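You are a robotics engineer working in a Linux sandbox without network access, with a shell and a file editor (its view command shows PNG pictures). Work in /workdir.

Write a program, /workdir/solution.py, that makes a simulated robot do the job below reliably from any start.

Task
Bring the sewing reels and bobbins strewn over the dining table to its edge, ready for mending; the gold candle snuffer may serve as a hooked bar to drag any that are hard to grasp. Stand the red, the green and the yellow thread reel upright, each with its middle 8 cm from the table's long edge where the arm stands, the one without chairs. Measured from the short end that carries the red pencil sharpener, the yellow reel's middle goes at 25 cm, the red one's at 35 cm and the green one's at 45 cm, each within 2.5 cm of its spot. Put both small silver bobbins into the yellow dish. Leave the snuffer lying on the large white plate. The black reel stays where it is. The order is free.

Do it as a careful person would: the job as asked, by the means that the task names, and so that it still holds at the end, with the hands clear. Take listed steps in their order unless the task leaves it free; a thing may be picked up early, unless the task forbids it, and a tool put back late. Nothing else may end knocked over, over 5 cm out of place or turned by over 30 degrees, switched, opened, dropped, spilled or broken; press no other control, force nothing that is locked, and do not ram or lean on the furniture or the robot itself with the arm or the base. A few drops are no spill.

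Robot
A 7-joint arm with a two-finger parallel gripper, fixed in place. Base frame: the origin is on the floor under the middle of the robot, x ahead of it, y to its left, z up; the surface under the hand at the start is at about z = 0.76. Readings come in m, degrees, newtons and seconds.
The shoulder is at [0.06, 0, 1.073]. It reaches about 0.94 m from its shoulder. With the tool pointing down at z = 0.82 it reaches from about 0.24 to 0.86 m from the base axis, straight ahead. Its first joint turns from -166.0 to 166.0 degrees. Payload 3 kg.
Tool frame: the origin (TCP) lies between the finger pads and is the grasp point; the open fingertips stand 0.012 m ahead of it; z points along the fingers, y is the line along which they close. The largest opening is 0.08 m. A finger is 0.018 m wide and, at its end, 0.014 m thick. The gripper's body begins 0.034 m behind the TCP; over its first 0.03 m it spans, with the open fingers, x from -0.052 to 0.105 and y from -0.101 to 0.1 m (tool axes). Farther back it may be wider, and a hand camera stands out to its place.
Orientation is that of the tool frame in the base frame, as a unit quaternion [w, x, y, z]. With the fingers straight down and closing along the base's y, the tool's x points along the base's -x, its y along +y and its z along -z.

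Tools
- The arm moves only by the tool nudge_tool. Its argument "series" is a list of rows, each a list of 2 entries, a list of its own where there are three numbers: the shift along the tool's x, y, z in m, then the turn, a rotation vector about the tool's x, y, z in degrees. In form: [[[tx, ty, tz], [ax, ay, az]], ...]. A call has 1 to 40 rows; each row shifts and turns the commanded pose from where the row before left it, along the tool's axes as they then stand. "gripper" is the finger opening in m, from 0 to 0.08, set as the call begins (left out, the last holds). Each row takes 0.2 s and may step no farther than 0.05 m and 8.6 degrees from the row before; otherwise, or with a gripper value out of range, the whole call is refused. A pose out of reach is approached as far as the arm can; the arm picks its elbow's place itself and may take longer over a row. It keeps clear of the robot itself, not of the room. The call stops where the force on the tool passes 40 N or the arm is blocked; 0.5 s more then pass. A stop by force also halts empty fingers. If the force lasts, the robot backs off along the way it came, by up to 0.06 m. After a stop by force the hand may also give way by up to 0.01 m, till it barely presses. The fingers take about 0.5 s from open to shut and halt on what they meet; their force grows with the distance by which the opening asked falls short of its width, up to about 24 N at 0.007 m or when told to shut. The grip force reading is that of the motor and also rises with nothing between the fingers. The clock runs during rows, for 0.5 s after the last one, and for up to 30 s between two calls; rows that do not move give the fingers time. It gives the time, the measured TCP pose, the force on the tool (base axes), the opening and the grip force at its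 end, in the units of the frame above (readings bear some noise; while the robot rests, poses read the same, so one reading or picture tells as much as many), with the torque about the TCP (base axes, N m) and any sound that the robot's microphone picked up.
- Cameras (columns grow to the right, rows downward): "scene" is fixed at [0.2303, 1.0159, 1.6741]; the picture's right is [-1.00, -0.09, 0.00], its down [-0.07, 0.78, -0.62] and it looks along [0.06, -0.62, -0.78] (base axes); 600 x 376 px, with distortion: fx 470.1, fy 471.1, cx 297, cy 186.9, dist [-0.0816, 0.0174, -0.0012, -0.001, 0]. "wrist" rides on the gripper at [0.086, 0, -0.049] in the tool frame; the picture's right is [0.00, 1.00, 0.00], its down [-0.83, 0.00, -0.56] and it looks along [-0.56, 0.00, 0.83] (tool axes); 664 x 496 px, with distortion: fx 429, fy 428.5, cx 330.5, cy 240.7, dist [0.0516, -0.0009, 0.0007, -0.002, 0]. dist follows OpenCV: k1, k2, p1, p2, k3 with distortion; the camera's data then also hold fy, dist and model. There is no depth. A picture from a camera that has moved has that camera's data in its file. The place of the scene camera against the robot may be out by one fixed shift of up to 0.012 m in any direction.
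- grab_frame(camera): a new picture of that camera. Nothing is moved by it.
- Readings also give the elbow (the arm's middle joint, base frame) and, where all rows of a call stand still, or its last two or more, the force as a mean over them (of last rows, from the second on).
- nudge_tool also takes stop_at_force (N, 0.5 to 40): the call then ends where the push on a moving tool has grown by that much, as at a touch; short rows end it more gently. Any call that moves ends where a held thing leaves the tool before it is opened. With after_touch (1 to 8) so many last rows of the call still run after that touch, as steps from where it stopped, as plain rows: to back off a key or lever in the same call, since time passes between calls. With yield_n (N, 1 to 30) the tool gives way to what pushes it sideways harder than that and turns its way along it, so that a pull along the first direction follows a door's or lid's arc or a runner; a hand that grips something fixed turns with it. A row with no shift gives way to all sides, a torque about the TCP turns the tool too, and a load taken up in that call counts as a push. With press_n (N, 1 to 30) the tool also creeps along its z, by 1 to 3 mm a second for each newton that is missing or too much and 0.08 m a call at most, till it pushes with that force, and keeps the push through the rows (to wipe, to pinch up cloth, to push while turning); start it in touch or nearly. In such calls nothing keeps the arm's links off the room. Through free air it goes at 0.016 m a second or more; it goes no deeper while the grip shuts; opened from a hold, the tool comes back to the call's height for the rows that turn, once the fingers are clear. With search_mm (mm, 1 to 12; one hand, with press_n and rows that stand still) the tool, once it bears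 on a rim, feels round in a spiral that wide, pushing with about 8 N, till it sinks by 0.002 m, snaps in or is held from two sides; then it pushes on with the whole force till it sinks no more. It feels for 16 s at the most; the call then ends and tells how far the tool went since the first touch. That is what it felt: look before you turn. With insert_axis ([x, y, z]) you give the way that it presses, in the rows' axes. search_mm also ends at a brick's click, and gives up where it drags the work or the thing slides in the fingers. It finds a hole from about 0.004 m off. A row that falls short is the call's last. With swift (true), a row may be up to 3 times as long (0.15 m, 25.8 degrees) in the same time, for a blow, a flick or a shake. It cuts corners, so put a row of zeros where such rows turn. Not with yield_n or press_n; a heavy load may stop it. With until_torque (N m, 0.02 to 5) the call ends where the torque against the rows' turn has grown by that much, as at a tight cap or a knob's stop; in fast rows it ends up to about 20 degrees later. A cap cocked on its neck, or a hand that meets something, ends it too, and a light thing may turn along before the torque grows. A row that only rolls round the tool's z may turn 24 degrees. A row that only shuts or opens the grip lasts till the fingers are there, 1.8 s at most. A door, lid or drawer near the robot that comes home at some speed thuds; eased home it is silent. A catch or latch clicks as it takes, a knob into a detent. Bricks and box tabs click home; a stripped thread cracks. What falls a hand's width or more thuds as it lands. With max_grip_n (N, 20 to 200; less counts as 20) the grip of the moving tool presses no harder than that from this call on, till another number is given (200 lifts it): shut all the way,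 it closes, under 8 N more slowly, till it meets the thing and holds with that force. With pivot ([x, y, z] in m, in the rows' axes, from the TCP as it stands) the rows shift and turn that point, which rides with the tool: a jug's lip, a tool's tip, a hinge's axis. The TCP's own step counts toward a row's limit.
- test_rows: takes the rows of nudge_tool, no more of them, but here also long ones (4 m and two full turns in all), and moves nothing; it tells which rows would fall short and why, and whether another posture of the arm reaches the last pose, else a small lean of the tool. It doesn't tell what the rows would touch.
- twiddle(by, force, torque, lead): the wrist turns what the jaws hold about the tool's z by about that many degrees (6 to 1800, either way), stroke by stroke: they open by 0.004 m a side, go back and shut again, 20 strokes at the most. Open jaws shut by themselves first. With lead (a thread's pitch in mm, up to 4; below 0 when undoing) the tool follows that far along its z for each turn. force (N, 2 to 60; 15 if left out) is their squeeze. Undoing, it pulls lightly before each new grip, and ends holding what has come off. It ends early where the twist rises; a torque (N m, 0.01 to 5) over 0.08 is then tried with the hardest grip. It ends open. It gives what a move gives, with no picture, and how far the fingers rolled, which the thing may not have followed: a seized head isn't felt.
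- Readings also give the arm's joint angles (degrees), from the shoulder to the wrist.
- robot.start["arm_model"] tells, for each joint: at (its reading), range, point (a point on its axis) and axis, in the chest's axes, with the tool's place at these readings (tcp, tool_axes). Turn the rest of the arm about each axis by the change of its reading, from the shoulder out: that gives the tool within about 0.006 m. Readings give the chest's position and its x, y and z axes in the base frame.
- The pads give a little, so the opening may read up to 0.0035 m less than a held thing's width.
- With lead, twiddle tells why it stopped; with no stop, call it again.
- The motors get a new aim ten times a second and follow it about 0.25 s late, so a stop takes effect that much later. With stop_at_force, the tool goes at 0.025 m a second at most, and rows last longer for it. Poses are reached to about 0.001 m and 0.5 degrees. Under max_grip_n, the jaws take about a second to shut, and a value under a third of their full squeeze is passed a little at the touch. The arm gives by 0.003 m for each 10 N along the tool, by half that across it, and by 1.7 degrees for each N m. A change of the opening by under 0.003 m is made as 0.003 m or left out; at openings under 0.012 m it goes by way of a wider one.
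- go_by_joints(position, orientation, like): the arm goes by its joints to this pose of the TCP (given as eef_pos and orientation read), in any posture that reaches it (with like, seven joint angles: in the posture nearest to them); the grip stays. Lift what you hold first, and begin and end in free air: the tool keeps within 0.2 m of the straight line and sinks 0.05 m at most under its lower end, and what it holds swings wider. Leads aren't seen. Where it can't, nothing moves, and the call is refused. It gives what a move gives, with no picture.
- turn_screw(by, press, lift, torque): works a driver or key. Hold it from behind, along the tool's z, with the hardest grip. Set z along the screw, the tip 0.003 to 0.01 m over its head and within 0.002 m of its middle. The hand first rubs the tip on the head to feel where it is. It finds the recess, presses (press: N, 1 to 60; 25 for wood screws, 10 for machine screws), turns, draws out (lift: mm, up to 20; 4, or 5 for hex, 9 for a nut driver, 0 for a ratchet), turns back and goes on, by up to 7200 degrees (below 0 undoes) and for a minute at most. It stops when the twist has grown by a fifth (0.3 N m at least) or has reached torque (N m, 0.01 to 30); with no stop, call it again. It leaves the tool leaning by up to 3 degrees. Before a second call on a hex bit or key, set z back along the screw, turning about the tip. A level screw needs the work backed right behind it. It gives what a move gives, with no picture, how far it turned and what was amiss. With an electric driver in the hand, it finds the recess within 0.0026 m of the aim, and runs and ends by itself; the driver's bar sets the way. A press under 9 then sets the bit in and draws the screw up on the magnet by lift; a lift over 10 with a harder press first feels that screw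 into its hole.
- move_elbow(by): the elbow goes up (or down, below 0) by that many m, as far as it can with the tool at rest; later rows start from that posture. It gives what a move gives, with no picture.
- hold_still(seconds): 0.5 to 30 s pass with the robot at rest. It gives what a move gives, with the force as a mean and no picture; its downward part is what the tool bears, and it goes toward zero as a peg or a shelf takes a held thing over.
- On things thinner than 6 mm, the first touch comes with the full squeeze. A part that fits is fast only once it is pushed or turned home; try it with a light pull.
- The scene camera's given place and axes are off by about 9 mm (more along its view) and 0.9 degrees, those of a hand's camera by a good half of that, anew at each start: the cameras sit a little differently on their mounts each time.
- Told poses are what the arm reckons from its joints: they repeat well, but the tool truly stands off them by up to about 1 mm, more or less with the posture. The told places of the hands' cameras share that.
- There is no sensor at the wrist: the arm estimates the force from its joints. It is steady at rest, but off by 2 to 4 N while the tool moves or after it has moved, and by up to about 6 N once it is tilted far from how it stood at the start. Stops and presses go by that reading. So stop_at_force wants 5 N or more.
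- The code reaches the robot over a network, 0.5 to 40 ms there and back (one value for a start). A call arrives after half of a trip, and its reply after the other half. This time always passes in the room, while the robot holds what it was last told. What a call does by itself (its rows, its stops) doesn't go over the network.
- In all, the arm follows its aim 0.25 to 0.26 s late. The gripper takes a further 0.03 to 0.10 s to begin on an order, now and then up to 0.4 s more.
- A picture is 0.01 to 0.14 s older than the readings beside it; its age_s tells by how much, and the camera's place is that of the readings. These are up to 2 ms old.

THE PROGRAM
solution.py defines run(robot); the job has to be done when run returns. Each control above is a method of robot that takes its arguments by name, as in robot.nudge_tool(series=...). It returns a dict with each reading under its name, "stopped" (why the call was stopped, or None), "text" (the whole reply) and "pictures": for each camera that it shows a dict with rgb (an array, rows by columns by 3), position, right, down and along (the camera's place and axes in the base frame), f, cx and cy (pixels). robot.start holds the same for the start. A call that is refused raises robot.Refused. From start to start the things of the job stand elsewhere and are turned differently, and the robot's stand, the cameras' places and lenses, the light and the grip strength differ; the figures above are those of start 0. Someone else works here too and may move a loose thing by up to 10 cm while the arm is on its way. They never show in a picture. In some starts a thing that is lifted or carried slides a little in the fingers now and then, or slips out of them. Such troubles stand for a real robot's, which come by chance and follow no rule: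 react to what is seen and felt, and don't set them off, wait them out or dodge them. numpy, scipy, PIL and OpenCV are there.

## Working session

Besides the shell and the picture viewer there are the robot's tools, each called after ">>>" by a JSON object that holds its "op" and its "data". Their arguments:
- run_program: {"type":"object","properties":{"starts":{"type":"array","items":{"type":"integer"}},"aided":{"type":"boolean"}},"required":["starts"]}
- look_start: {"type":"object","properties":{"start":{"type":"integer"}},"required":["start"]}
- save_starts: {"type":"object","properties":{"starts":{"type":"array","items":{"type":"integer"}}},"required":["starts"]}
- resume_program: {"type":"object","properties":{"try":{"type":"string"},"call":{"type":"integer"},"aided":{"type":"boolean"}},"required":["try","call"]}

Start 0 reads:
time_s: 0.0
eef_pos: [0.4013, 0.3215, 1.0822]
orientation: [0.0, 0.001, 1.0, 0.0]
contact_force: [0.0, 0.0, 0.0]
ft_torque: [0.0, 0.0, 0.0]
finger_gap: 0.08
finger_force: 0.1
joint angles: [41.3, -13.9, 1.9, 132.4, 0.5, 61.6, 43.0]
elbow: [0.0609, 0.0051, 1.4002]
chest position: [0.0001, 0.0001, 1.0729]
chest axes: [[1.0, 0.0, 0.0], [0.0, 1.0, 0.0], [0.0, 0.0, 1.0]]
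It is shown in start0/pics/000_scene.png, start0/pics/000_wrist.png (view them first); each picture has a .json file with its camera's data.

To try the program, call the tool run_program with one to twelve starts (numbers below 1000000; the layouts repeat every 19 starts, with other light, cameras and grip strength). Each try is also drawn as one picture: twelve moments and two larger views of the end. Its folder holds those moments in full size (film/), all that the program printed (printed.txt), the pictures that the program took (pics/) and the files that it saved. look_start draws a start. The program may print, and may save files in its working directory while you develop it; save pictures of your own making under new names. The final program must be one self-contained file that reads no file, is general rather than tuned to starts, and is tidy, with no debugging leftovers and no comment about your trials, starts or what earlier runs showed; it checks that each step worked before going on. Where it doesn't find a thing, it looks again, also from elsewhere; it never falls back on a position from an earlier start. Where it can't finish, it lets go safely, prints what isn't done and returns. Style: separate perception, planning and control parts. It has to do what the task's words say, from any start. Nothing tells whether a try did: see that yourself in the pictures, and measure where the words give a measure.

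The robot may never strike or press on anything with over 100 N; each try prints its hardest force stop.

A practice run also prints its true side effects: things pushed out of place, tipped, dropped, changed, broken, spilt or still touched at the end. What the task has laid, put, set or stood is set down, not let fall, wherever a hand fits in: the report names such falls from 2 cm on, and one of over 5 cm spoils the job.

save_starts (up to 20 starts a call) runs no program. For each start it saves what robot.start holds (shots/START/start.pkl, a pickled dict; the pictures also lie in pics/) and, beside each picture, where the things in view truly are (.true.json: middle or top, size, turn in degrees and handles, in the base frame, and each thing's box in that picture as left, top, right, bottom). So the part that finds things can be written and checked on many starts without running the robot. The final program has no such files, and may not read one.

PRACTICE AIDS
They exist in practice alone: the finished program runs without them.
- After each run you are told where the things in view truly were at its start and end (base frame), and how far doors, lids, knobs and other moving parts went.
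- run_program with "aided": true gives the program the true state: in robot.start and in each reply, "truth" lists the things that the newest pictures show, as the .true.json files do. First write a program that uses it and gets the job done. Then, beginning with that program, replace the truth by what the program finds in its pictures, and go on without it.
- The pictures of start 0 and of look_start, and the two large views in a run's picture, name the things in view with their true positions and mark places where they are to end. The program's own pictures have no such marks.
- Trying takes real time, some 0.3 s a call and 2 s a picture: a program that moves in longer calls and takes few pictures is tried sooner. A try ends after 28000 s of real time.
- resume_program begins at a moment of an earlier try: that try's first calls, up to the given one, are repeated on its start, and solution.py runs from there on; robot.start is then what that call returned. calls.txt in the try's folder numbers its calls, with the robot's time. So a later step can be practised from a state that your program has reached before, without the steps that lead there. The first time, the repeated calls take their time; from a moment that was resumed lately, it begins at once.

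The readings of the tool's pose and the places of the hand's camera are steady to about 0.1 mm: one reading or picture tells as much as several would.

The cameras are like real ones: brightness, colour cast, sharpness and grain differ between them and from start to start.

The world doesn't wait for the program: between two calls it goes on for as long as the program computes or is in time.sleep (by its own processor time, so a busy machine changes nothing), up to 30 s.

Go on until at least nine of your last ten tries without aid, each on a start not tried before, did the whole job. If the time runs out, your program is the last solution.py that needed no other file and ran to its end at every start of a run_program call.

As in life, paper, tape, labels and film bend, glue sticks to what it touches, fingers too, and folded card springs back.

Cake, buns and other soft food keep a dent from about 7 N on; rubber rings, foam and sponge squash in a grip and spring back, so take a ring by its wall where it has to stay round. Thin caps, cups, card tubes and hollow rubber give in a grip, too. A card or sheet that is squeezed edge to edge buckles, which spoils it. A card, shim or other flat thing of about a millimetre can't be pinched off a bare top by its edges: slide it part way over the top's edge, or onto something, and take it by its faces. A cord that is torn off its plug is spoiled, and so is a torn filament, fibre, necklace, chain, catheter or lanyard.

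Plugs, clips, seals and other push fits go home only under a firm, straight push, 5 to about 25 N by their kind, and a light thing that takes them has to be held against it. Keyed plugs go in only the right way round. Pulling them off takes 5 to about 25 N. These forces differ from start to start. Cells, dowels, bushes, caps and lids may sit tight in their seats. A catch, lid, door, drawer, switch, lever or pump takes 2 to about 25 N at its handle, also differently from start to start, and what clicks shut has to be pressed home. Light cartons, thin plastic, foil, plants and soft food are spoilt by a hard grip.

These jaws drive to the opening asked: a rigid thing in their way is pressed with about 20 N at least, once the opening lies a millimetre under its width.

```bash
cd /workdir; ls -laR . | head -50; cat start0/pics/*.json; nproc; free -g; python3 -V; pip list 2>/dev/null
```

```text
.:
total 16
drwxr-xr-x  4 agent agent 4096 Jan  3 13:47 .
drwxr-xr-x 22 root  root  4096 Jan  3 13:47 ..
drwxr-xr-x  2 agent agent 4096 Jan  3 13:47 pics
drwxr-xr-x  3 agent agent 4096 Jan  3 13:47 start0

./pics:
total 8
drwxr-xr-x 2 agent agent 4096 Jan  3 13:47 .
drwxr-xr-x 4 agent agent 4096 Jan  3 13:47 ..

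./start0:
total 12
drwxr-xr-x 3 agent agent 4096 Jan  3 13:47 .
drwxr-xr-x 4 agent agent 4096 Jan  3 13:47 ..
drwxr-xr-x 2 agent agent 4096 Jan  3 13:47 pics

./start0/pics:
total 780
drwxr-xr-x 2 agent agent   4096 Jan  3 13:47 .
drwxr-xr-x 3 agent agent   4096 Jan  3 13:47 ..
-rw-r--r-- 1 agent agent    274 Jan  1  1970 000_scene.json
-rw-r--r-- 1 agent agent 359223 Jan  1  1970 000_scene.png
-rw-r--r-- 1 agent agent    275 Jan  1  1970 000_wrist.json
-rw-r--r-- 1 agent agent 418449 Jan  1  1970 000_wrist.png
{"position": [0.2303, 1.0159, 1.6741], "right": [-0.996, -0.0897, 0.0], "down": [-0.0701, 0.7791, -0.623], "along": [0.0559, -0.6205, -0.7822], "f": 470.1, "cx": 297.0, "cy": 186.9, "fy": 471.1, "dist": [-0.0816, 0.0174, -0.0012, -0.001, 0], "model": "radial", "age_s": 0.1}{"position": [0.3144, 0.3209, 1.1308], "right": [0.0023, 1.0, -0.0005], "down": [0.8266, -0.0016, 0.5628], "along": [0.5628, -0.0017, -0.8266], "f": 429.0, "cx": 330.5, "cy": 240.7, "fy": 428.5, "dist": [0.0516, -0.0009, 0.0007, -0.002, 0], "model": "radial", "age_s": 0.105}2
               total        used        free      shared  buff/cache   available
Mem:               3           0           3           0           0           3
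Swap:              0           0           0
Python 3.13.15
```

View /workdir/start0/pics/000_scene.png

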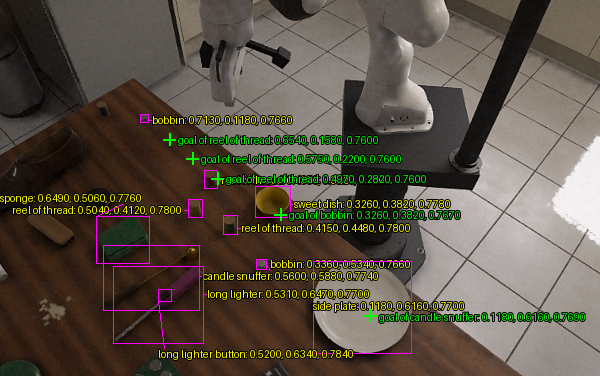

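View /workdir/start0/pics/000_wrist.png

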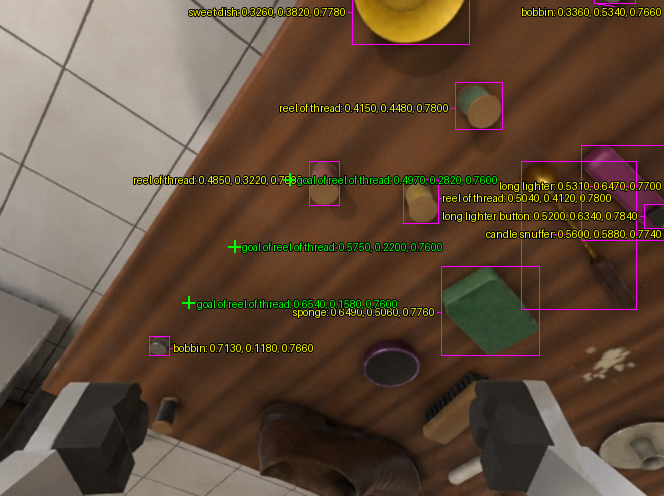

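>>> {"op": "save_starts", "data": {"starts": [0,1,2,3,4,5,6,7,8,9,10,11,12,13,14,15,16,17,18]}}

```text
shots/0: start.pkl, pics/000_scene.true.json, pics/000_wrist.true.json
shots/1: start.pkl, pics/000_scene.true.json, pics/000_wrist.true.json
shots/2: start.pkl, pics/000_scene.true.json, pics/000_wrist.true.json
shots/3: start.pkl, pics/000_scene.true.json, pics/000_wrist.true.json
shots/4: start.pkl, pics/000_scene.true.json, pics/000_wrist.true.json
shots/5: start.pkl, pics/000_scene.true.json, pics/000_wrist.true.json
shots/6: start.pkl, pics/000_scene.true.json, pics/000_wrist.true.json
shots/7: start.pkl, pics/000_scene.true.json, pics/000_wrist.true.json
shots/8: start.pkl, pics/000_scene.true.json, pics/000_wrist.true.json
shots/9: start.pkl, pics/000_scene.true.json, pics/000_wrist.true.json
shots/10: start.pkl, pics/000_scene.true.json, pics/000_wrist.true.json
shots/11: start.pkl, pics/000_scene.true.json, pics/000_wrist.true.json
shots/12: start.pkl, pics/000_scene.true.json, pics/000_wrist.true.json
shots/13: start.pkl, pics/000_scene.true.json, pics/000_wrist.true.json
shots/14: start.pkl, pics/000_scene.true.json, pics/000_wrist.true.json
shots/15: start.pkl, pics/000_scene.true.json, pics/000_wrist.true.json
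shots/16: start.pkl, pics/000_scene.true.json, pics/000_wrist.true.json
shots/17: start.pkl, pics/000_scene.true.json, pics/000_wrist.true.json
shots/18: start.pkl, pics/000_scene.true.json, pics/000_wrist.true.json
```

>>> {"op": "look_start", "data": {"start": 1}}

```text
time_s: 0.0
eef_pos: [0.2466, 0.4446, 1.0777]
orientation: [0.001, 0.0, 1.0, 0.0]
contact_force: [0.0, 0.0, 0.0]
ft_torque: [0.0, 0.0, 0.0]
finger_gap: 0.08
finger_force: 0.0
joint angles: [67.0, -11.5, 0.3, 130.5, 0.0, 60.9, 67.2]
elbow: [0.0671, 0.017, 1.3987]
chest position: [0.0001, 0.0, 1.073]
chest axes: [[1.0, -0.0001, 0.0], [0.0001, 1.0, 0.0], [0.0, 0.0, 1.0]]
pictures: runs/002_start1/pics/000_scene.png, runs/002_start1/pics/000_wrist.png
```

```bash
cd /workdir; ls -R shots/0 runs; cat shots/0/pics/000_scene.true.json; echo; cat shots/0/pics/000_wrist.true.json; python3 -c "
import pickle,numpy as np
d=pickle.load(open('shots/0/start.pkl','rb'))
for k,v in d.items():
    if k=='pictures':
        for c,p in v.items(): print(c,{a:(b if a!='rgb' else b.shape) for a,b in p.items()})
    else: print(k,repr(v))
import cv2,scipy,PIL;print(cv2.__version__,scipy.__version__,np.__version__)
"; python3 -c "import sklearn"; python3 -c "import torch"; python3 -c "import matplotlib"; which gcc g++ cc
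```

```text
runs:
002_start1

runs/002_start1:
pics

runs/002_start1/pics:
000_scene.json
000_scene.png
000_wrist.json
000_wrist.png

shots/0:
pics
start.pkl

shots/0/pics:
000_scene.json
000_scene.png
000_scene.true.json
000_wrist.json
000_wrist.png
000_wrist.true.json
{"time_s": 0.0, "things": [{"name": "reel of thread", "centre": [0.504, 0.412, 0.78], "size": [0.026, 0.026, 0.04], "yaw": -41.0, "tilt": 0, "foot_top_z": [0.76, 0.8], "box": [188, 199, 202, 217]}, {"name": "front of the dining table", "top": [0.136, 0.631, 0.76], "size": [1.7, 0.23], "yaw": -38.0}, {"name": "reel of thread", "centre": [0.485, 0.322, 0.78], "size": [0.026, 0.026, 0.04], "yaw": -52.0, "tilt": 0, "foot_top_z": [0.76, 0.8], "box": [204, 170, 217, 188]}, {"name": "reel of thread", "centre": [0.415, 0.448, 0.78], "size": [0.026, 0.026, 0.04], "yaw": -74.0, "tilt": 0, "foot_top_z": [0.76, 0.8], "box": [223, 215, 237, 234]}, {"name": "bobbin", "centre": [0.336, 0.534, 0.766], "size": [0.021, 0.021, 0.012], "yaw": -49.0, "tilt": 0, "foot_top_z": [0.76, 0.772], "box": [256, 259, 266, 269]}, {"name": "sweet dish", "centre": [0.326, 0.382, 0.778], "size": [0.08, 0.078, 0.036], "yaw": 125.0, "tilt": 0, "foot_top_z": [0.76, 0.796], "box": [255, 186, 290, 217]}, {"name": "bobbin", "centre": [0.713, 0.118, 0.766], "size": [0.021, 0.021, 0.012], "yaw": -166.0, "tilt": 0, "foot_top_z": [0.76, 0.772], "box": [140, 114, 148, 122]}, {"name": "candle snuffer", "centre": [0.56, 0.588, 0.774], "size": [0.22, 0.03, 0.029], "yaw": -138.0, "tilt": 0, "foot_top_z": [0.759, 0.789], "box": [103, 245, 199, 310]}, {"name": "side plate", "centre": [0.118, 0.616, 0.77], "size": [0.2, 0.197, 0.02], "yaw": -157.0, "tilt": 0, "foot_top_z": [0.76, 0.78], "box": [313, 261, 411, 353]}, {"name": "sponge", "centre": [0.649, 0.506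, 0.776], "corners": [[0.662, 0.558, 0.763], [0.595, 0.499, 0.763], [0.635, 0.454, 0.777], [0.702, 0.514, 0.789]], "top_z": 0.792, "box": [96, 216, 149, 263]}, {"name": "long lighter", "centre": [0.531, 0.647, 0.77], "size": [0.215, 0.026, 0.02], "yaw": 52.0, "tilt": 0, "foot_top_z": [0.76, 0.78], "box": [113, 266, 203, 343]}, {"name": "long lighter button", "centre": [0.52, 0.634, 0.784], "handles": [[0.52, 0.634, 0.787]], "moves": "slides", "axis": [0.0, 0.0, -1.0], "now": -0.0, "shut_open": [0.0, 0.005], "box": [158, 289, 171, 301]}]}
{"time_s": 0.0, "things": [{"name": "reel of thread", "centre": [0.504, 0.412, 0.78], "size": [0.026, 0.026, 0.04], "yaw": -41.0, "tilt": 0, "foot_top_z": [0.76, 0.8], "box": [403, 179, 438, 223]}, {"name": "front of the dining table", "top": [0.136, 0.631, 0.76], "size": [1.7, 0.23], "yaw": -38.0}, {"name": "reel of thread", "centre": [0.485, 0.322, 0.78], "size": [0.026, 0.026, 0.04], "yaw": -52.0, "tilt": 0, "foot_top_z": [0.76, 0.8], "box": [309, 161, 339, 205]}, {"name": "reel of thread", "centre": [0.415, 0.448, 0.78], "size": [0.026, 0.026, 0.04], "yaw": -74.0, "tilt": 0, "foot_top_z": [0.76, 0.8], "box": [455, 82, 502, 129]}, {"name": "bobbin", "centre": [0.336, 0.534, 0.766], "size": [0.021, 0.021, 0.012], "yaw": -49.0, "tilt": 0, "foot_top_z": [0.76, 0.772], "box": [594, -20, 635, 3]}, {"name": "sweet dish", "centre": [0.326, 0.382, 0.778], "size": [0.08, 0.078, 0.036], "yaw": 125.0, "tilt": 0, "foot_top_z": [0.76, 0.796], "box": [352, -16, 469, 44]}, {"name": "bobbin", "centre": [0.713, 0.118, 0.766], "size": [0.021, 0.021, 0.012], "yaw": -166.0, "tilt": 0, "foot_top_z": [0.76, 0.772], "box": [149, 336, 169, 355]}, {"name": "candle snuffer", "centre": [0.56, 0.588, 0.774], "size": [0.22, 0.03, 0.029], "yaw": -138.0, "tilt": 0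, "foot_top_z": [0.759, 0.789], "box": [521, 161, 636, 309]}, {"name": "side plate", "centre": [0.118, 0.616, 0.77], "size": [0.2, 0.197, 0.02], "yaw": -157.0, "tilt": 0, "foot_top_z": [0.76, 0.78]}, {"name": "sponge", "centre": [0.649, 0.506, 0.776], "corners": [[0.662, 0.558, 0.763], [0.595, 0.499, 0.763], [0.635, 0.454, 0.777], [0.702, 0.514, 0.789]], "top_z": 0.792, "box": [441, 266, 539, 355]}, {"name": "long lighter", "centre": [0.531, 0.647, 0.77], "size": [0.215, 0.026, 0.02], "yaw": 52.0, "tilt": 0, "foot_top_z": [0.76, 0.78], "box": [581, 145, 676, 240]}, {"name": "long lighter button", "centre": [0.52, 0.634, 0.784], "handles": [[0.52, 0.634, 0.787]], "moves": "slides", "axis": [0.0, 0.0, -1.0], "now": -0.0, "shut_open": [0.0, 0.005], "box": [644, 204, 673, 228]}]}stopped None
text 'time_s: 0.0\neef_pos: [0.4013, 0.3215, 1.0822]\norientation: [0.0, 0.001, 1.0, 0.0]\ncontact_force: [0.0, 0.0, 0.0]\nft_torque: [0.0, 0.0, 0.0]\nfinger_gap: 0.08\nfinger_force: 0.1\njoint angles: [41.3, -13.9, 1.9, 132.4, 0.5, 61.6, 43.0]\nelbow: [0.0609, 0.0051, 1.4002]\nchest position: [0.0001, 0.0001, 1.0729]\nchest axes: [[1.0, 0.0, 0.0], [0.0, 1.0, 0.0], [0.0, 0.0, 1.0]]'
time_s 0.0
eef_pos [0.4013, 0.3215, 1.0822]
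orientation [0.0, 0.001, 1.0, 0.0]
contact_force [0.0, 0.0, 0.0]
ft_torque [0.0, 0.0, 0.0]
finger_gap 0.08
finger_force 0.1
joint angles [41.3, -13.9, 1.9, 132.4, 0.5, 61.6, 43.0]
elbow [0.0609, 0.0051, 1.4002]
chest position [0.0001, 0.0001, 1.0729]
chest axes [[1.0, 0.0, 0.0], [0.0, 1.0, 0.0], [0.0, 0.0, 1.0]]
scene {'position': array([0.2303, 1.0159, 1.6741]), 'right': array([-0.996 , -0.0897,  0.    ]), 'down': array([-0.0701,  0.7791, -0.623 ]), 'along': array([ 0.0559, -0.6205, -0.7822]), 'f': 470.1, 'cx': 297.0, 'cy': 186.9, 'fy': 471.1, 'dist': array([-0.0816,  0.0174, -0.0012, -0.001 ,  0.    ]), 'model': 'radial', 'age_s': 0.1, 'rgb': (376, 600, 3)}
wrist {'position': array([0.3144, 0.3209, 1.1308]), 'right': array([ 2.3e-03,  1.0e+00, -5.0e-04]), 'down': array([ 0.8266, -0.0016,  0.5628]), 'along': array([ 0.5628, -0.0017, -0.8266]), 'f': 429.0, 'cx': 330.5, 'cy': 240.7, 'fy': 428.5, 'dist': array([ 0.0516, -0.0009,  0.0007, -0.002 ,  0.    ]), 'model': 'radial', 'age_s': 0.105, 'rgb': (496, 664, 3)}
arm_model {'at': [41.29, -13.94, 1.92, 132.35, 0.49, 61.58, 43.02], 'range': [[-164.0, 164.0], [-99.0, 99.0], [-164.0, 164.0], [6.0, 174.0], [-164.0, 164.0], [-33.0, 179.0], [-209.0, 119.0]], 'point': [[0.06, 0.0, 0.0], [0.06, 0.0, 0.0], [0.0028, -0.0502, 0.3067], [0.0611, 0.0046, 0.3266], [0.3367, 0.2618, 0.2164], [0.3367, 0.2618, 0.2164], [0.4012, 0.3217, 0.1094]], 'axis': [[0.0, 0.0, 1.0], [-0.6598, 0.7514, 0.0], [-0.1811, -0.159, 0.9705], [-0.6839, 0.7296, -0.0081], [0.6443, 0.5987, -0.4759], [-0.6809, 0.7324, -0.0005], [0.0003, -0.0004, -1.0]], 'slides': [False, False, False, False, False, False, False], 'tcp': [0.4013, 0.3217, 0.0094], 'tool_axes': [[-1.0, 0.0018, -0.0003], [0.0018, 1.0, -0.0004], [0.0003, -0.0004, -1.0]]}
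4.12.0 1.16.1 2.3.5Traceback (most recent call last):
  File "<string>", line 1, in <module>
    import sklearn
ModuleNotFoundError: No module named 'sklearn'
Traceback (most recent call last):
  File "<string>", line 1, in <module>
    import torch
ModuleNotFoundError: No module named 'torch'
Traceback (most recent call last):
  File "<string>", line 1, in <module>
    import matplotlib
ModuleNotFoundError: No module named 'matplotlib'
which: no gcc in (/usr/local/sbin:/usr/local/bin:/usr/sbin:/usr/bin:/sbin:/bin)
which: no g++ in (/usr/local/sbin:/usr/local/bin:/usr/sbin:/usr/bin:/sbin:/bin)
which: no cc in (/usr/local/sbin:/usr/local/bin:/usr/sbin:/usr/bin:/sbin:/bin)
```

View /workdir/runs/002_start1/pics/000_scene.png

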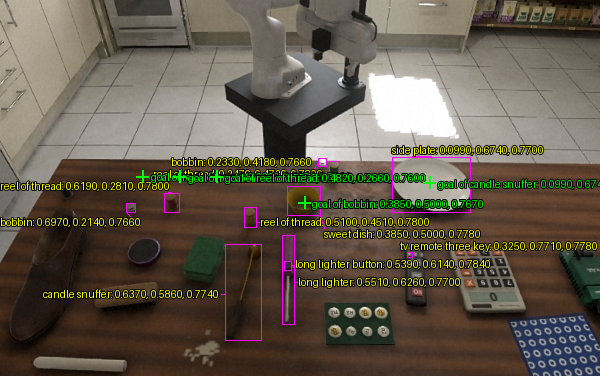

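```bash
cd /workdir; mkdir -p dev; cat > dev/mont.py <<'E'
import pickle,numpy as np,cv2,json
def mont(ims,cols):
    h=max(i.shape[0] for i in ims);w=max(i.shape[1] for i in ims)
    rows=(len(ims)+cols-1)//cols
    M=np.zeros((rows*h,cols*w,3),np.uint8)
    for k,i in enumerate(ims):
        M[k//cols*h:k//cols*h+i.shape[0],k%cols*w:k%cols*w+i.shape[1]]=i
    return M
if __name__=='__main__':
  for cam in ['scene','wrist']:
    ims=[]
    for s in range(19):
        d=pickle.load(open(f'shots/{s}/start.pkl','rb'))
        im=d['pictures'][cam]['rgb'][:,:,::-1].copy()
        cv2.putText(im,str(s),(5,25),0,0.9,(0,255,255),2)
        ims.append(im)
        if cam=='scene': print(s,d['eef_pos'],d['orientation'],d['pictures'][cam]['position'],im.shape,d['pictures'][cam]['f'],d['pictures']['wrist']['rgb'].shape,d['pictures']['wrist']['f'],d['pictures']['wrist']['position']-d['eef_pos'],d['pictures']['wrist']['along'],d['arm_model']['point'][0],d['chest position'])
    for k in range(0,19,9 if cam=='scene' else 6):
        cv2.imwrite(f'dev/{cam}_{k}.png',mont(ims[k:k+(9 if cam=='scene' else 6)],3))
E
python3 dev/mont.py; python3 - <<'E'
import json
for s in range(19):
    T={}
    for c in ['scene','wrist']:
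        for t in json.load(open(f'/workdir/shots/{s}/pics/000_{c}.true.json'))['things']:
            T[(t['name'],tuple(t.get('centre',t.get('top'))))]=t
    print(s,'; '.join(f"{k[0][:7]} {k[1]} {t.get('yaw')} t{t.get('tilt')}" for k,t in sorted(T.items()) if k[0] in('reel of thread','bobbin','sweet dish','candle snuffer','side plate','front of the dining table')))
    print('   other',sorted(set(k[0] for k in T)-{'reel of thread','bobbin','sweet dish','candle snuffer','side plate','front of the dining table'}))
E
```

```text
0 [0.4013, 0.3215, 1.0822] [0.0, 0.001, 1.0, 0.0] [0.2303 1.0159 1.6741] (376, 600, 3) 470.1 (496, 664, 3) 429.0 [-0.0869 -0.0006  0.0486] [ 0.5628 -0.0017 -0.8266] [0.06, 0.0, 0.0] [0.0001, 0.0001, 1.0729]
1 [0.2466, 0.4446, 1.0777] [0.001, 0.0, 1.0, 0.0] [0.9058 1.0281 1.5362] (376, 600, 3) 430.3 (496, 664, 3) 429.0 [-0.087  -0.0012  0.0485] [ 5.626e-01  4.000e-04 -8.267e-01] [0.06, 0.0, 0.0] [0.0001, 0.0, 1.073]
2 [0.4502, 0.1795, 1.01] [-0.001, -0.001, 1.0, 0.0] [ 0.7615 -0.6031  1.5154] (376, 600, 3) 356.8 (496, 664, 3) 429.0 [-0.087  -0.0011  0.0487] [ 5.615e-01 -4.000e-04 -8.275e-01] [0.06, 0.0, 0.0] [0.0001, -0.0001, 1.0728]
3 [0.4938, -0.1043, 1.0616] [0.0, 0.001, 1.0, 0.0] [1.2149 0.6737 1.5648] (376, 600, 3) 423.5 (496, 664, 3) 429.0 [-0.0869 -0.001   0.0487] [ 5.621e-01 -7.000e-04 -8.271e-01] [0.06, 0.0, 0.0] [-0.0, 0.0, 1.0729]
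4 [0.1771, 0.3572, 1.0498] [0.0, 0.001, 1.0, -0.001] [ 0.8386 -0.2334  1.54  ] (376, 600, 3) 342.5 (496, 664, 3) 429.0 [-0.0867 -0.0005  0.0486] [ 0.5618 -0.0031 -0.8273] [0.06, 0.0, 0.0] [0.0001, 0.0001, 1.0731]
5 [0.4282, 0.2281, 1.0465] [0.0, 0.0, 1.0, 0.0] [0.1921 1.2126 1.5261] (376, 600, 3) 439.7 (496, 664, 3) 429.0 [-0.0872 -0.0011  0.0484] [ 5.636e-01 -2.000e-04 -8.260e-01] [0.06, 0.0, 0.0] [-0.0001, 0.0, 1.0728]
6 [0.3991, 0.0949, 1.1143] [0.0, 0.0, 1.0, 0.0] [0.9398 0.4347 1.6173] (376, 600, 3) 363.0 (496, 664, 3) 429.0 [-0.0869 -0.001   0.0485] [ 5.619e-01  1.000e-04 -8.272e-01] [0.06, 0.0, 0.0] [-0.0, -0.0, 1.0731]
7 [0.29, 0.4213, 1.009] [0.0, 0.0, 1.0, 0.0] [ 0.7744 -0.2817  1.3723] (376, 600, 3) 424.3 (496, 664, 3) 429.0 [-0.087  -0.0011  0.0485] [ 5.630e-01 -4.000e-04 -8.265e-01] [0.06, 0.0, 0.0] [0.0001, 0.0, 1.0729]
8 [0.3842, 0.3074, 1.039] [0.0, 0.001, 1.0, 0.0] [ 0.4949 -0.1969  1.5647] (376, 600, 3) 451.2 (496, 664, 3) 429.0 [-0.0873 -0.0009  0.0482] [ 0.5624 -0.0016 -0.8268] [0.06, 0.0, 0.0] [-0.0001, -0.0001, 1.073]
9 [0.4987, 0.21, 1.1119] [0.0, 0.0, 1.0, 0.0] [0.0873 1.1634 1.5005] (376, 600, 3) 448.2 (496, 664, 3) 429.0 [-0.087  -0.0013  0.0487] [ 5.635e-01  7.000e-04 -8.261e-01] [0.06, 0.0, 0.0] [-0.0001, 0.0001, 1.0731]
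10 [0.5264, -0.0029, 1.019] [0.0, -0.001, 1.0, 0.0] [0.7549 1.2182 1.4256] (376, 600, 3) 437.1 (496, 664, 3) 429.0 [-0.0869 -0.0011  0.0487] [ 5.620e-01 -6.000e-04 -8.271e-01] [0.06, 0.0, 0.0] [0.0001, 0.0, 1.073]
11 [0.5071, -0.0295, 1.0179] [0.0, 0.0, 1.0, 0.0] [1.1447 0.3489 1.5805] (376, 600, 3) 401.4 (496, 664, 3) 429.0 [-0.087  -0.0009  0.0485] [ 5.622e-01  2.000e-04 -8.269e-01] [0.06, 0.0, 0.0] [-0.0001, 0.0001, 1.073]
12 [0.1082, 0.511, 1.0958] [0.001, 0.0, 1.0, 0.001] [0.9186 0.6983 1.6626] (376, 600, 3) 415.4 (496, 664, 3) 429.0 [-0.087  -0.0011  0.0485] [ 0.5634  0.0017 -0.8262] [0.06, 0.0, 0.0] [-0.0002, 0.0, 1.0729]
13 [0.3803, 0.4106, 1.0451] [0.0, 0.001, 1.0, 0.0] [ 0.6719 -0.3352  1.4949] (376, 600, 3) 388.6 (496, 664, 3) 429.0 [-0.0867 -0.001   0.0487] [ 5.619e-01  5.000e-04 -8.272e-01] [0.06, 0.0, 0.0] [-0.0002, 0.0001, 1.073]
14 [0.2097, 0.4839, 1.1105] [0.0, 0.0, 1.0, 0.001] [ 0.5451 -0.2664  1.5615] (376, 600, 3) 384.3 (496, 664, 3) 429.0 [-0.0856 -0.0011  0.0462] [ 0.5622  0.0009 -0.827 ] [0.06, 0.0, 0.0] [0.0001, 0.0001, 1.0729]
15 [0.5008, 0.1878, 1.0671] [0.0, 0.0, 1.0, 0.0] [-0.3126  0.5972  1.5321] (376, 600, 3) 328.6 (496, 664, 3) 429.0 [-0.0873 -0.0011  0.0485] [ 5.622e-01 -3.000e-04 -8.270e-01] [0.06, 0.0, 0.0] [0.0001, -0.0001, 1.0729]
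16 [0.3966, 0.2792, 1.087] [0.0, 0.0, 1.0, 0.0] [0.9158 0.4977 1.6499] (376, 600, 3) 332.4 (496, 664, 3) 429.0 [-0.0869 -0.0011  0.0488] [ 5.615e-01  1.000e-04 -8.275e-01] [0.06, 0.0, 0.0] [-0.0001, 0.0001, 1.0731]
17 [0.3773, 0.4134, 1.0174] [0.0, 0.001, 1.0, 0.0] [ 1.0517 -0.0426  1.423 ] (376, 600, 3) 380.4 (496, 664, 3) 429.0 [-0.0869 -0.0009  0.0487] [ 5.628e-01  2.000e-04 -8.266e-01] [0.06, 0.0, 0.0] [0.0, -0.0, 1.073]
18 [0.4388, 0.1904, 1.0377] [0.0, 0.0, 1.0, 0.0] [0.4463 1.2044 1.5525] (376, 600, 3) 469.7 (496, 664, 3) 429.0 [-0.087  -0.0011  0.0484] [ 5.618e-01 -1.000e-04 -8.272e-01] [0.06, 0.0, 0.0] [-0.0001, 0.0001, 1.0731]
0 bobbin (0.336, 0.534, 0.766) -49.0 t0; bobbin (0.713, 0.118, 0.766) -166.0 t0; candle  (0.56, 0.588, 0.774) -138.0 t0; front o (0.136, 0.631, 0.76) -38.0 tNone; reel of (0.415, 0.448, 0.78) -74.0 t0; reel of (0.485, 0.322, 0.78) -52.0 t0; reel of (0.504, 0.412, 0.78) -41.0 t0; side pl (0.118, 0.616, 0.77) -157.0 t0; sweet d (0.326, 0.382, 0.778) 125.0 t0
   other ['long lighter', 'long lighter button', 'sponge']
1 bobbin (0.233, 0.418, 0.766) 5.0 t0; bobbin (0.697, 0.214, 0.766) 34.0 t0; candle  (0.637, 0.586, 0.774) -142.0 t0; front o (0.156, 0.649, 0.76) -44.0 tNone; reel of (0.247, 0.472, 0.78) 121.0 t0; reel of (0.51, 0.451, 0.78) -36.0 t0; reel of (0.619, 0.281, 0.78) 152.0 t0; side pl (0.099, 0.674, 0.77) 102.0 t0; sweet d (0.385, 0.5, 0.778) -16.0 t0
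   other ['long lighter', 'long lighter button', 'tv remote three key']
2 bobbin (0.497, -0.326, 0.766) 73.0 t0; bobbin (0.639, 0.045, 0.766) -157.0 t0; candle  (0.897, 0.071, 0.774) -163.0 t0; front o (0.532, 0.422, 0.76) -84.0 tNone; reel of (0.477, -0.032, 0.78) -77.0 t0; reel of (0.506, 0.035, 0.78) 10.0 t0; reel of (0.58, 0.046, 0.78) 1.0 t0; side pl (0.543, 0.458, 0.77) 145.0 t0; sweet d (0.632, 0.138, 0.778) 2.0 t0
   other ['long lighter', 'long lighter button']
3 bobbin (0.275, 0.615, 0.766) 21.0 t0; bobbin (0.727, 0.119, 0.766) 84.0 t0; candle  (0.671, 0.533, 0.774) 43.0 t0; front o (0.214, 0.624, 0.76) -47.0 tNone; reel of (0.519, 0.344, 0.78) -50.0 t0; reel of (0.549, 0.265, 0.78) -114.0 t0; reel of (0.656, 0.183, 0.78) 166.0 t0; reel of (0.825, 0.004, 0.78) -47.0 t0; side pl (0.109, 0.758, 0.77) 70.0 t0; sweet d (0.417, 0.371, 0.778) -162.0 t0
   other []
4 bobbin (0.278, 0.322, 0.766) 42.0 t0; bobbin (0.503, 0.038, 0.766) -56.0 t0; candle  (0.714, 0.47, 0.774) -141.0 t0; front o (0.207, 0.533, 0.76) -49.0 tNone; reel of (0.415, 0.375, 0.78) 146.0 t0; reel of (0.478, 0.338, 0.78) 125.0 t0; reel of (0.545, 0.188, 0.78) 26.0 t0; side pl (0.075, 0.643, 0.77) -29.0 t0; sweet d (0.388, 0.207, 0.778) -111.0 t0
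   other ['tv remote three key', 'tv remote two key']
5 bobbin (0.503, 0.404, 0.766) -111.0 t0; bobbin (0.75, 0.211, 0.766) 97.0 t0; candle  (0.686, 0.637, 0.774) 51.0 t0; front o (0.175, 0.679, 0.76) -43.0 tNone; reel of (0.424, 0.387, 0.78) -134.0 t0; reel of (0.512, 0.252, 0.78) -102.0 t0; reel of (0.606, 0.443, 0.78) -76.0 t0; side pl (0.135, 0.712, 0.77) 131.0 t0; sweet d (0.309, 0.472, 0.778) 7.0 t0
   other []
6 bobbin (0.325, 0.463, 0.766) -103.0 t0; bobbin (0.525, 0.23, 0.766) 166.0 t0; candle  (0.596, 0.549, 0.774) -142.0 t0; front o (0.148, 0.628, 0.76) -47.0 tNone; reel of (0.408, 0.347, 0.78) 128.0 t0; reel of (0.425, 0.485, 0.78) 101.0 t0; reel of (0.494, 0.288, 0.78) 4.0 t0; side pl (0.177, 0.636, 0.77) -121.0 t0; sweet d (0.317, 0.337, 0.778) -50.0 t0
   other []
7 bobbin (0.312, 0.504, 0.766) -51.0 t0; bobbin (0.647, 0.253, 0.766) 4.0 t0; candle  (0.554, 0.46, 0.774) -121.0 t0; front o (0.183, 0.608, 0.76) -44.0 tNone; reel of (0.402, 0.296, 0.78) -156.0 t0; reel of (0.444, 0.246, 0.78) 32.0 t0; reel of (0.609, 0.354, 0.78) 140.0 t0; side pl (0.16, 0.597, 0.77) 2.0 t0; sweet d (0.294, 0.425, 0.778) -34.0 t0
   other ['calculator equals key', 'long lighter', 'long lighter button', 'tv remote', 'tv remote channel down key', 'tv remote channel up key']
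8 bobbin (0.139, 0.422, 0.766) -23.0 t0; bobbin (0.574, 0.336, 0.766) -111.0 t0; candle  (0.591, 0.599, 0.774) -134.0 t0; front o (0.093, 0.61, 0.76) -39.0 tNone; reel of (0.232, 0.43, 0.78) -150.0 t0; reel of (0.386, 0.5, 0.78) 102.0 t0; reel of (0.442, 0.219, 0.78) 24.0 t0; side pl (0.061, 0.595, 0.77) -18.0 t0; sweet d (0.491, 0.361, 0.778) -136.0 t0
   other ['long lighter', 'long lighter button', 'sponge', 'tin of shoe polish']
9 bobbin (0.378, 0.361, 0.766) 6.0 t0; bobbin (0.689, 0.321, 0.766) 32.0 t0; candle  (0.525, 0.749, 0.774) 7.0 t0; front o (0.019, 0.394, 0.76) -7.0 tNone; reel of (0.275, 0.461, 0.78) -167.0 t0; reel of (0.42, 0.256, 0.78) 115.0 t0; reel of (0.438, 0.393, 0.78) -168.0 t0; side pl (0.032, 0.406, 0.77) -162.0 t0; sweet d (0.287, 0.301, 0.778) 45.0 t0
   other []
10 bobbin (0.583, -0.123, 0.766) -138.0 t0; bobbin (0.584, 0.363, 0.766) -39.0 t0; candle  (0.893, 0.133, 0.774) 143.0 t0; front o (0.46, 0.513, 0.76) -84.0 tNone; reel of (0.379, 0.332, 0.78) -94.0 t0; reel of (0.512, -0.022, 0.78) -80.0 t0; reel of (0.562, 0.274, 0.78) 168.0 t0; reel of (0.574, -0.35, 0.78) -84.0 t0; side pl (0.417, 0.694, 0.77) 151.0 t0; sweet d (0.514, 0.136, 0.778) 153.0 t0
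   other ['long lighter', 'long lighter button', 'school shoe', 'shoe brush', 'sponge', 'tin of shoe polish']
11 bobbin (0.412, 0.455, 0.766) -79.0 t0; bobbin (0.682, -0.042, 0.766) 115.0 t0; candle  (0.652, 0.496, 0.774) 42.0 t0; front o (0.198, 0.6, 0.76) -48.0 tNone; reel of (0.506, 0.264, 0.78) 51.0 t0; reel of (0.541, 0.071, 0.78) -74.0 t0; reel of (0.578, 0.169, 0.78) 49.0 t0; reel of (0.792, -0.036, 0.78) -48.0 t0; side pl (0.168, 0.663, 0.77) -144.0 t0; sweet d (0.395, 0.33, 0.778) -160.0 t0
   other []
12 bobbin (0.173, 0.598, 0.766) 53.0 t0; bobbin (0.646, 0.246, 0.766) -86.0 t0; candle  (0.597, 0.494, 0.774) -136.0 t0; front o (0.177, 0.612, 0.76) -45.0 tNone; reel of (0.446, 0.475, 0.78) -71.0 t0; reel of (0.472, 0.402, 0.78) 157.0 t0; reel of (0.481, 0.282, 0.78) -65.0 t0; side pl (0.091, 0.754, 0.77) 31.0 t0; sweet d (0.356, 0.524, 0.778) 42.0 t0
   other []
13 bobbin (0.504, 0.424, 0.766) 169.0 t0; bobbin (0.771, 0.113, 0.766) -63.0 t0; candle  (0.682, 0.558, 0.774) 46.0 t0; front o (0.199, 0.637, 0.76) -49.0 tNone; reel of (0.362, 0.313, 0.78) 18.0 t0; reel of (0.435, 0.406, 0.78) 117.0 t0; reel of (0.657, 0.042, 0.78) -169.0 t0; side pl (0.124, 0.708, 0.77) -91.0 t0; sweet d (0.329, 0.438, 0.778) 114.0 t0
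   other ['long lighter', 'long lighter button', 'sponge', 'tv remote channel down key']
14 bobbin (0.428, 0.469, 0.766) -22.0 t0; bobbin (0.629, 0.239, 0.766) 170.0 t0; candle  (0.686, 0.567, 0.774) 40.0 t0; front o (0.174, 0.563, 0.76) -45.0 tNone; reel of (0.411, 0.37, 0.78) 93.0 t0; reel of (0.498, 0.246, 0.78) -17.0 t0; reel of (0.513, 0.386, 0.78) -108.0 t0; side pl (0.185, 0.516, 0.77) -69.0 t0; sweet d (0.338, 0.278, 0.778) 48.0 t0
   other ['calculator equals key', 'tv remote', 'tv remote channel down key', 'tv remote channel up key', 'tv remote one key', 'tv remote three key', 'tv remote two key']
15 bobbin (0.365, 0.445, 0.766) 171.0 t0; bobbin (0.748, 0.159, 0.766) 138.0 t0; candle  (0.605, 0.611, 0.774) 46.0 t0; front o (0.144, 0.68, 0.76) -44.0 tNone; reel of (0.421, 0.582, 0.78) 38.0 t0; reel of (0.559, 0.285, 0.78) -90.0 t0; reel of (0.648, 0.34, 0.78) 96.0 t0; reel of (0.785, 0.091, 0.78) -44.0 t0; side pl (0.149, 0.666, 0.77) -156.0 t0; sweet d (0.41, 0.365, 0.778) -157.0 t0
   other ['tin of shoe polish']
16 bobbin (0.335, 0.448, 0.766) -99.0 t0; bobbin (0.617, 0.104, 0.766) -68.0 t0; candle  (0.6, 0.667, 0.774) 139.0 t0; front o (0.035, 0.578, 0.76) -44.0 tNone; reel of (0.206, 0.299, 0.78) 60.0 t0; reel of (0.252, 0.402, 0.78) -152.0 t0; reel of (0.512, 0.102, 0.78) 93.0 t0; side pl (0.035, 0.588, 0.77) 54.0 t0; sweet d (0.173, 0.371, 0.778) 37.0 t0
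   other ['long lighter', 'long lighter button', 'shoe brush', 'sponge', 'tin of shoe polish']
17 bobbin (0.265, 0.557, 0.766) -179.0 t0; bobbin (0.658, 0.153, 0.766) 123.0 t0; candle  (0.739, 0.55, 0.774) 43.0 t0; front o (0.209, 0.627, 0.76) -51.0 tNone; reel of (0.435, 0.188, 0.78) -137.0 t0; reel of (0.45, 0.388, 0.78) -39.0 t0; reel of (0.642, 0.217, 0.78) 15.0 t0; side pl (0.094, 0.773, 0.77) 4.0 t0; sweet d (0.376, 0.288, 0.778) 36.0 t0
   other ['long lighter', 'long lighter button', 'sponge', 'tv remote', 'tv remote channel down key', 'tv remote channel up key', 'two rand coin']
18 bobbin (0.335, 0.572, 0.766) -63.0 t0; bobbin (0.495, 0.279, 0.766) 80.0 t0; candle  (0.59, 0.578, 0.774) 40.0 t0; front o (0.111, 0.614, 0.76) -41.0 tNone; reel of (0.461, 0.426, 0.78) -61.0 t0; reel of (0.473, 0.355, 0.78) 71.0 t0; reel of (0.573, 0.213, 0.78) 76.0 t0; reel of (0.785, 0.063, 0.78) -41.0 t0; side pl (0.057, 0.689, 0.77) -104.0 t0; sweet d (0.238, 0.439, 0.778) -73.0 t0
   other ['sponge', 'tin of shoe polish']
```

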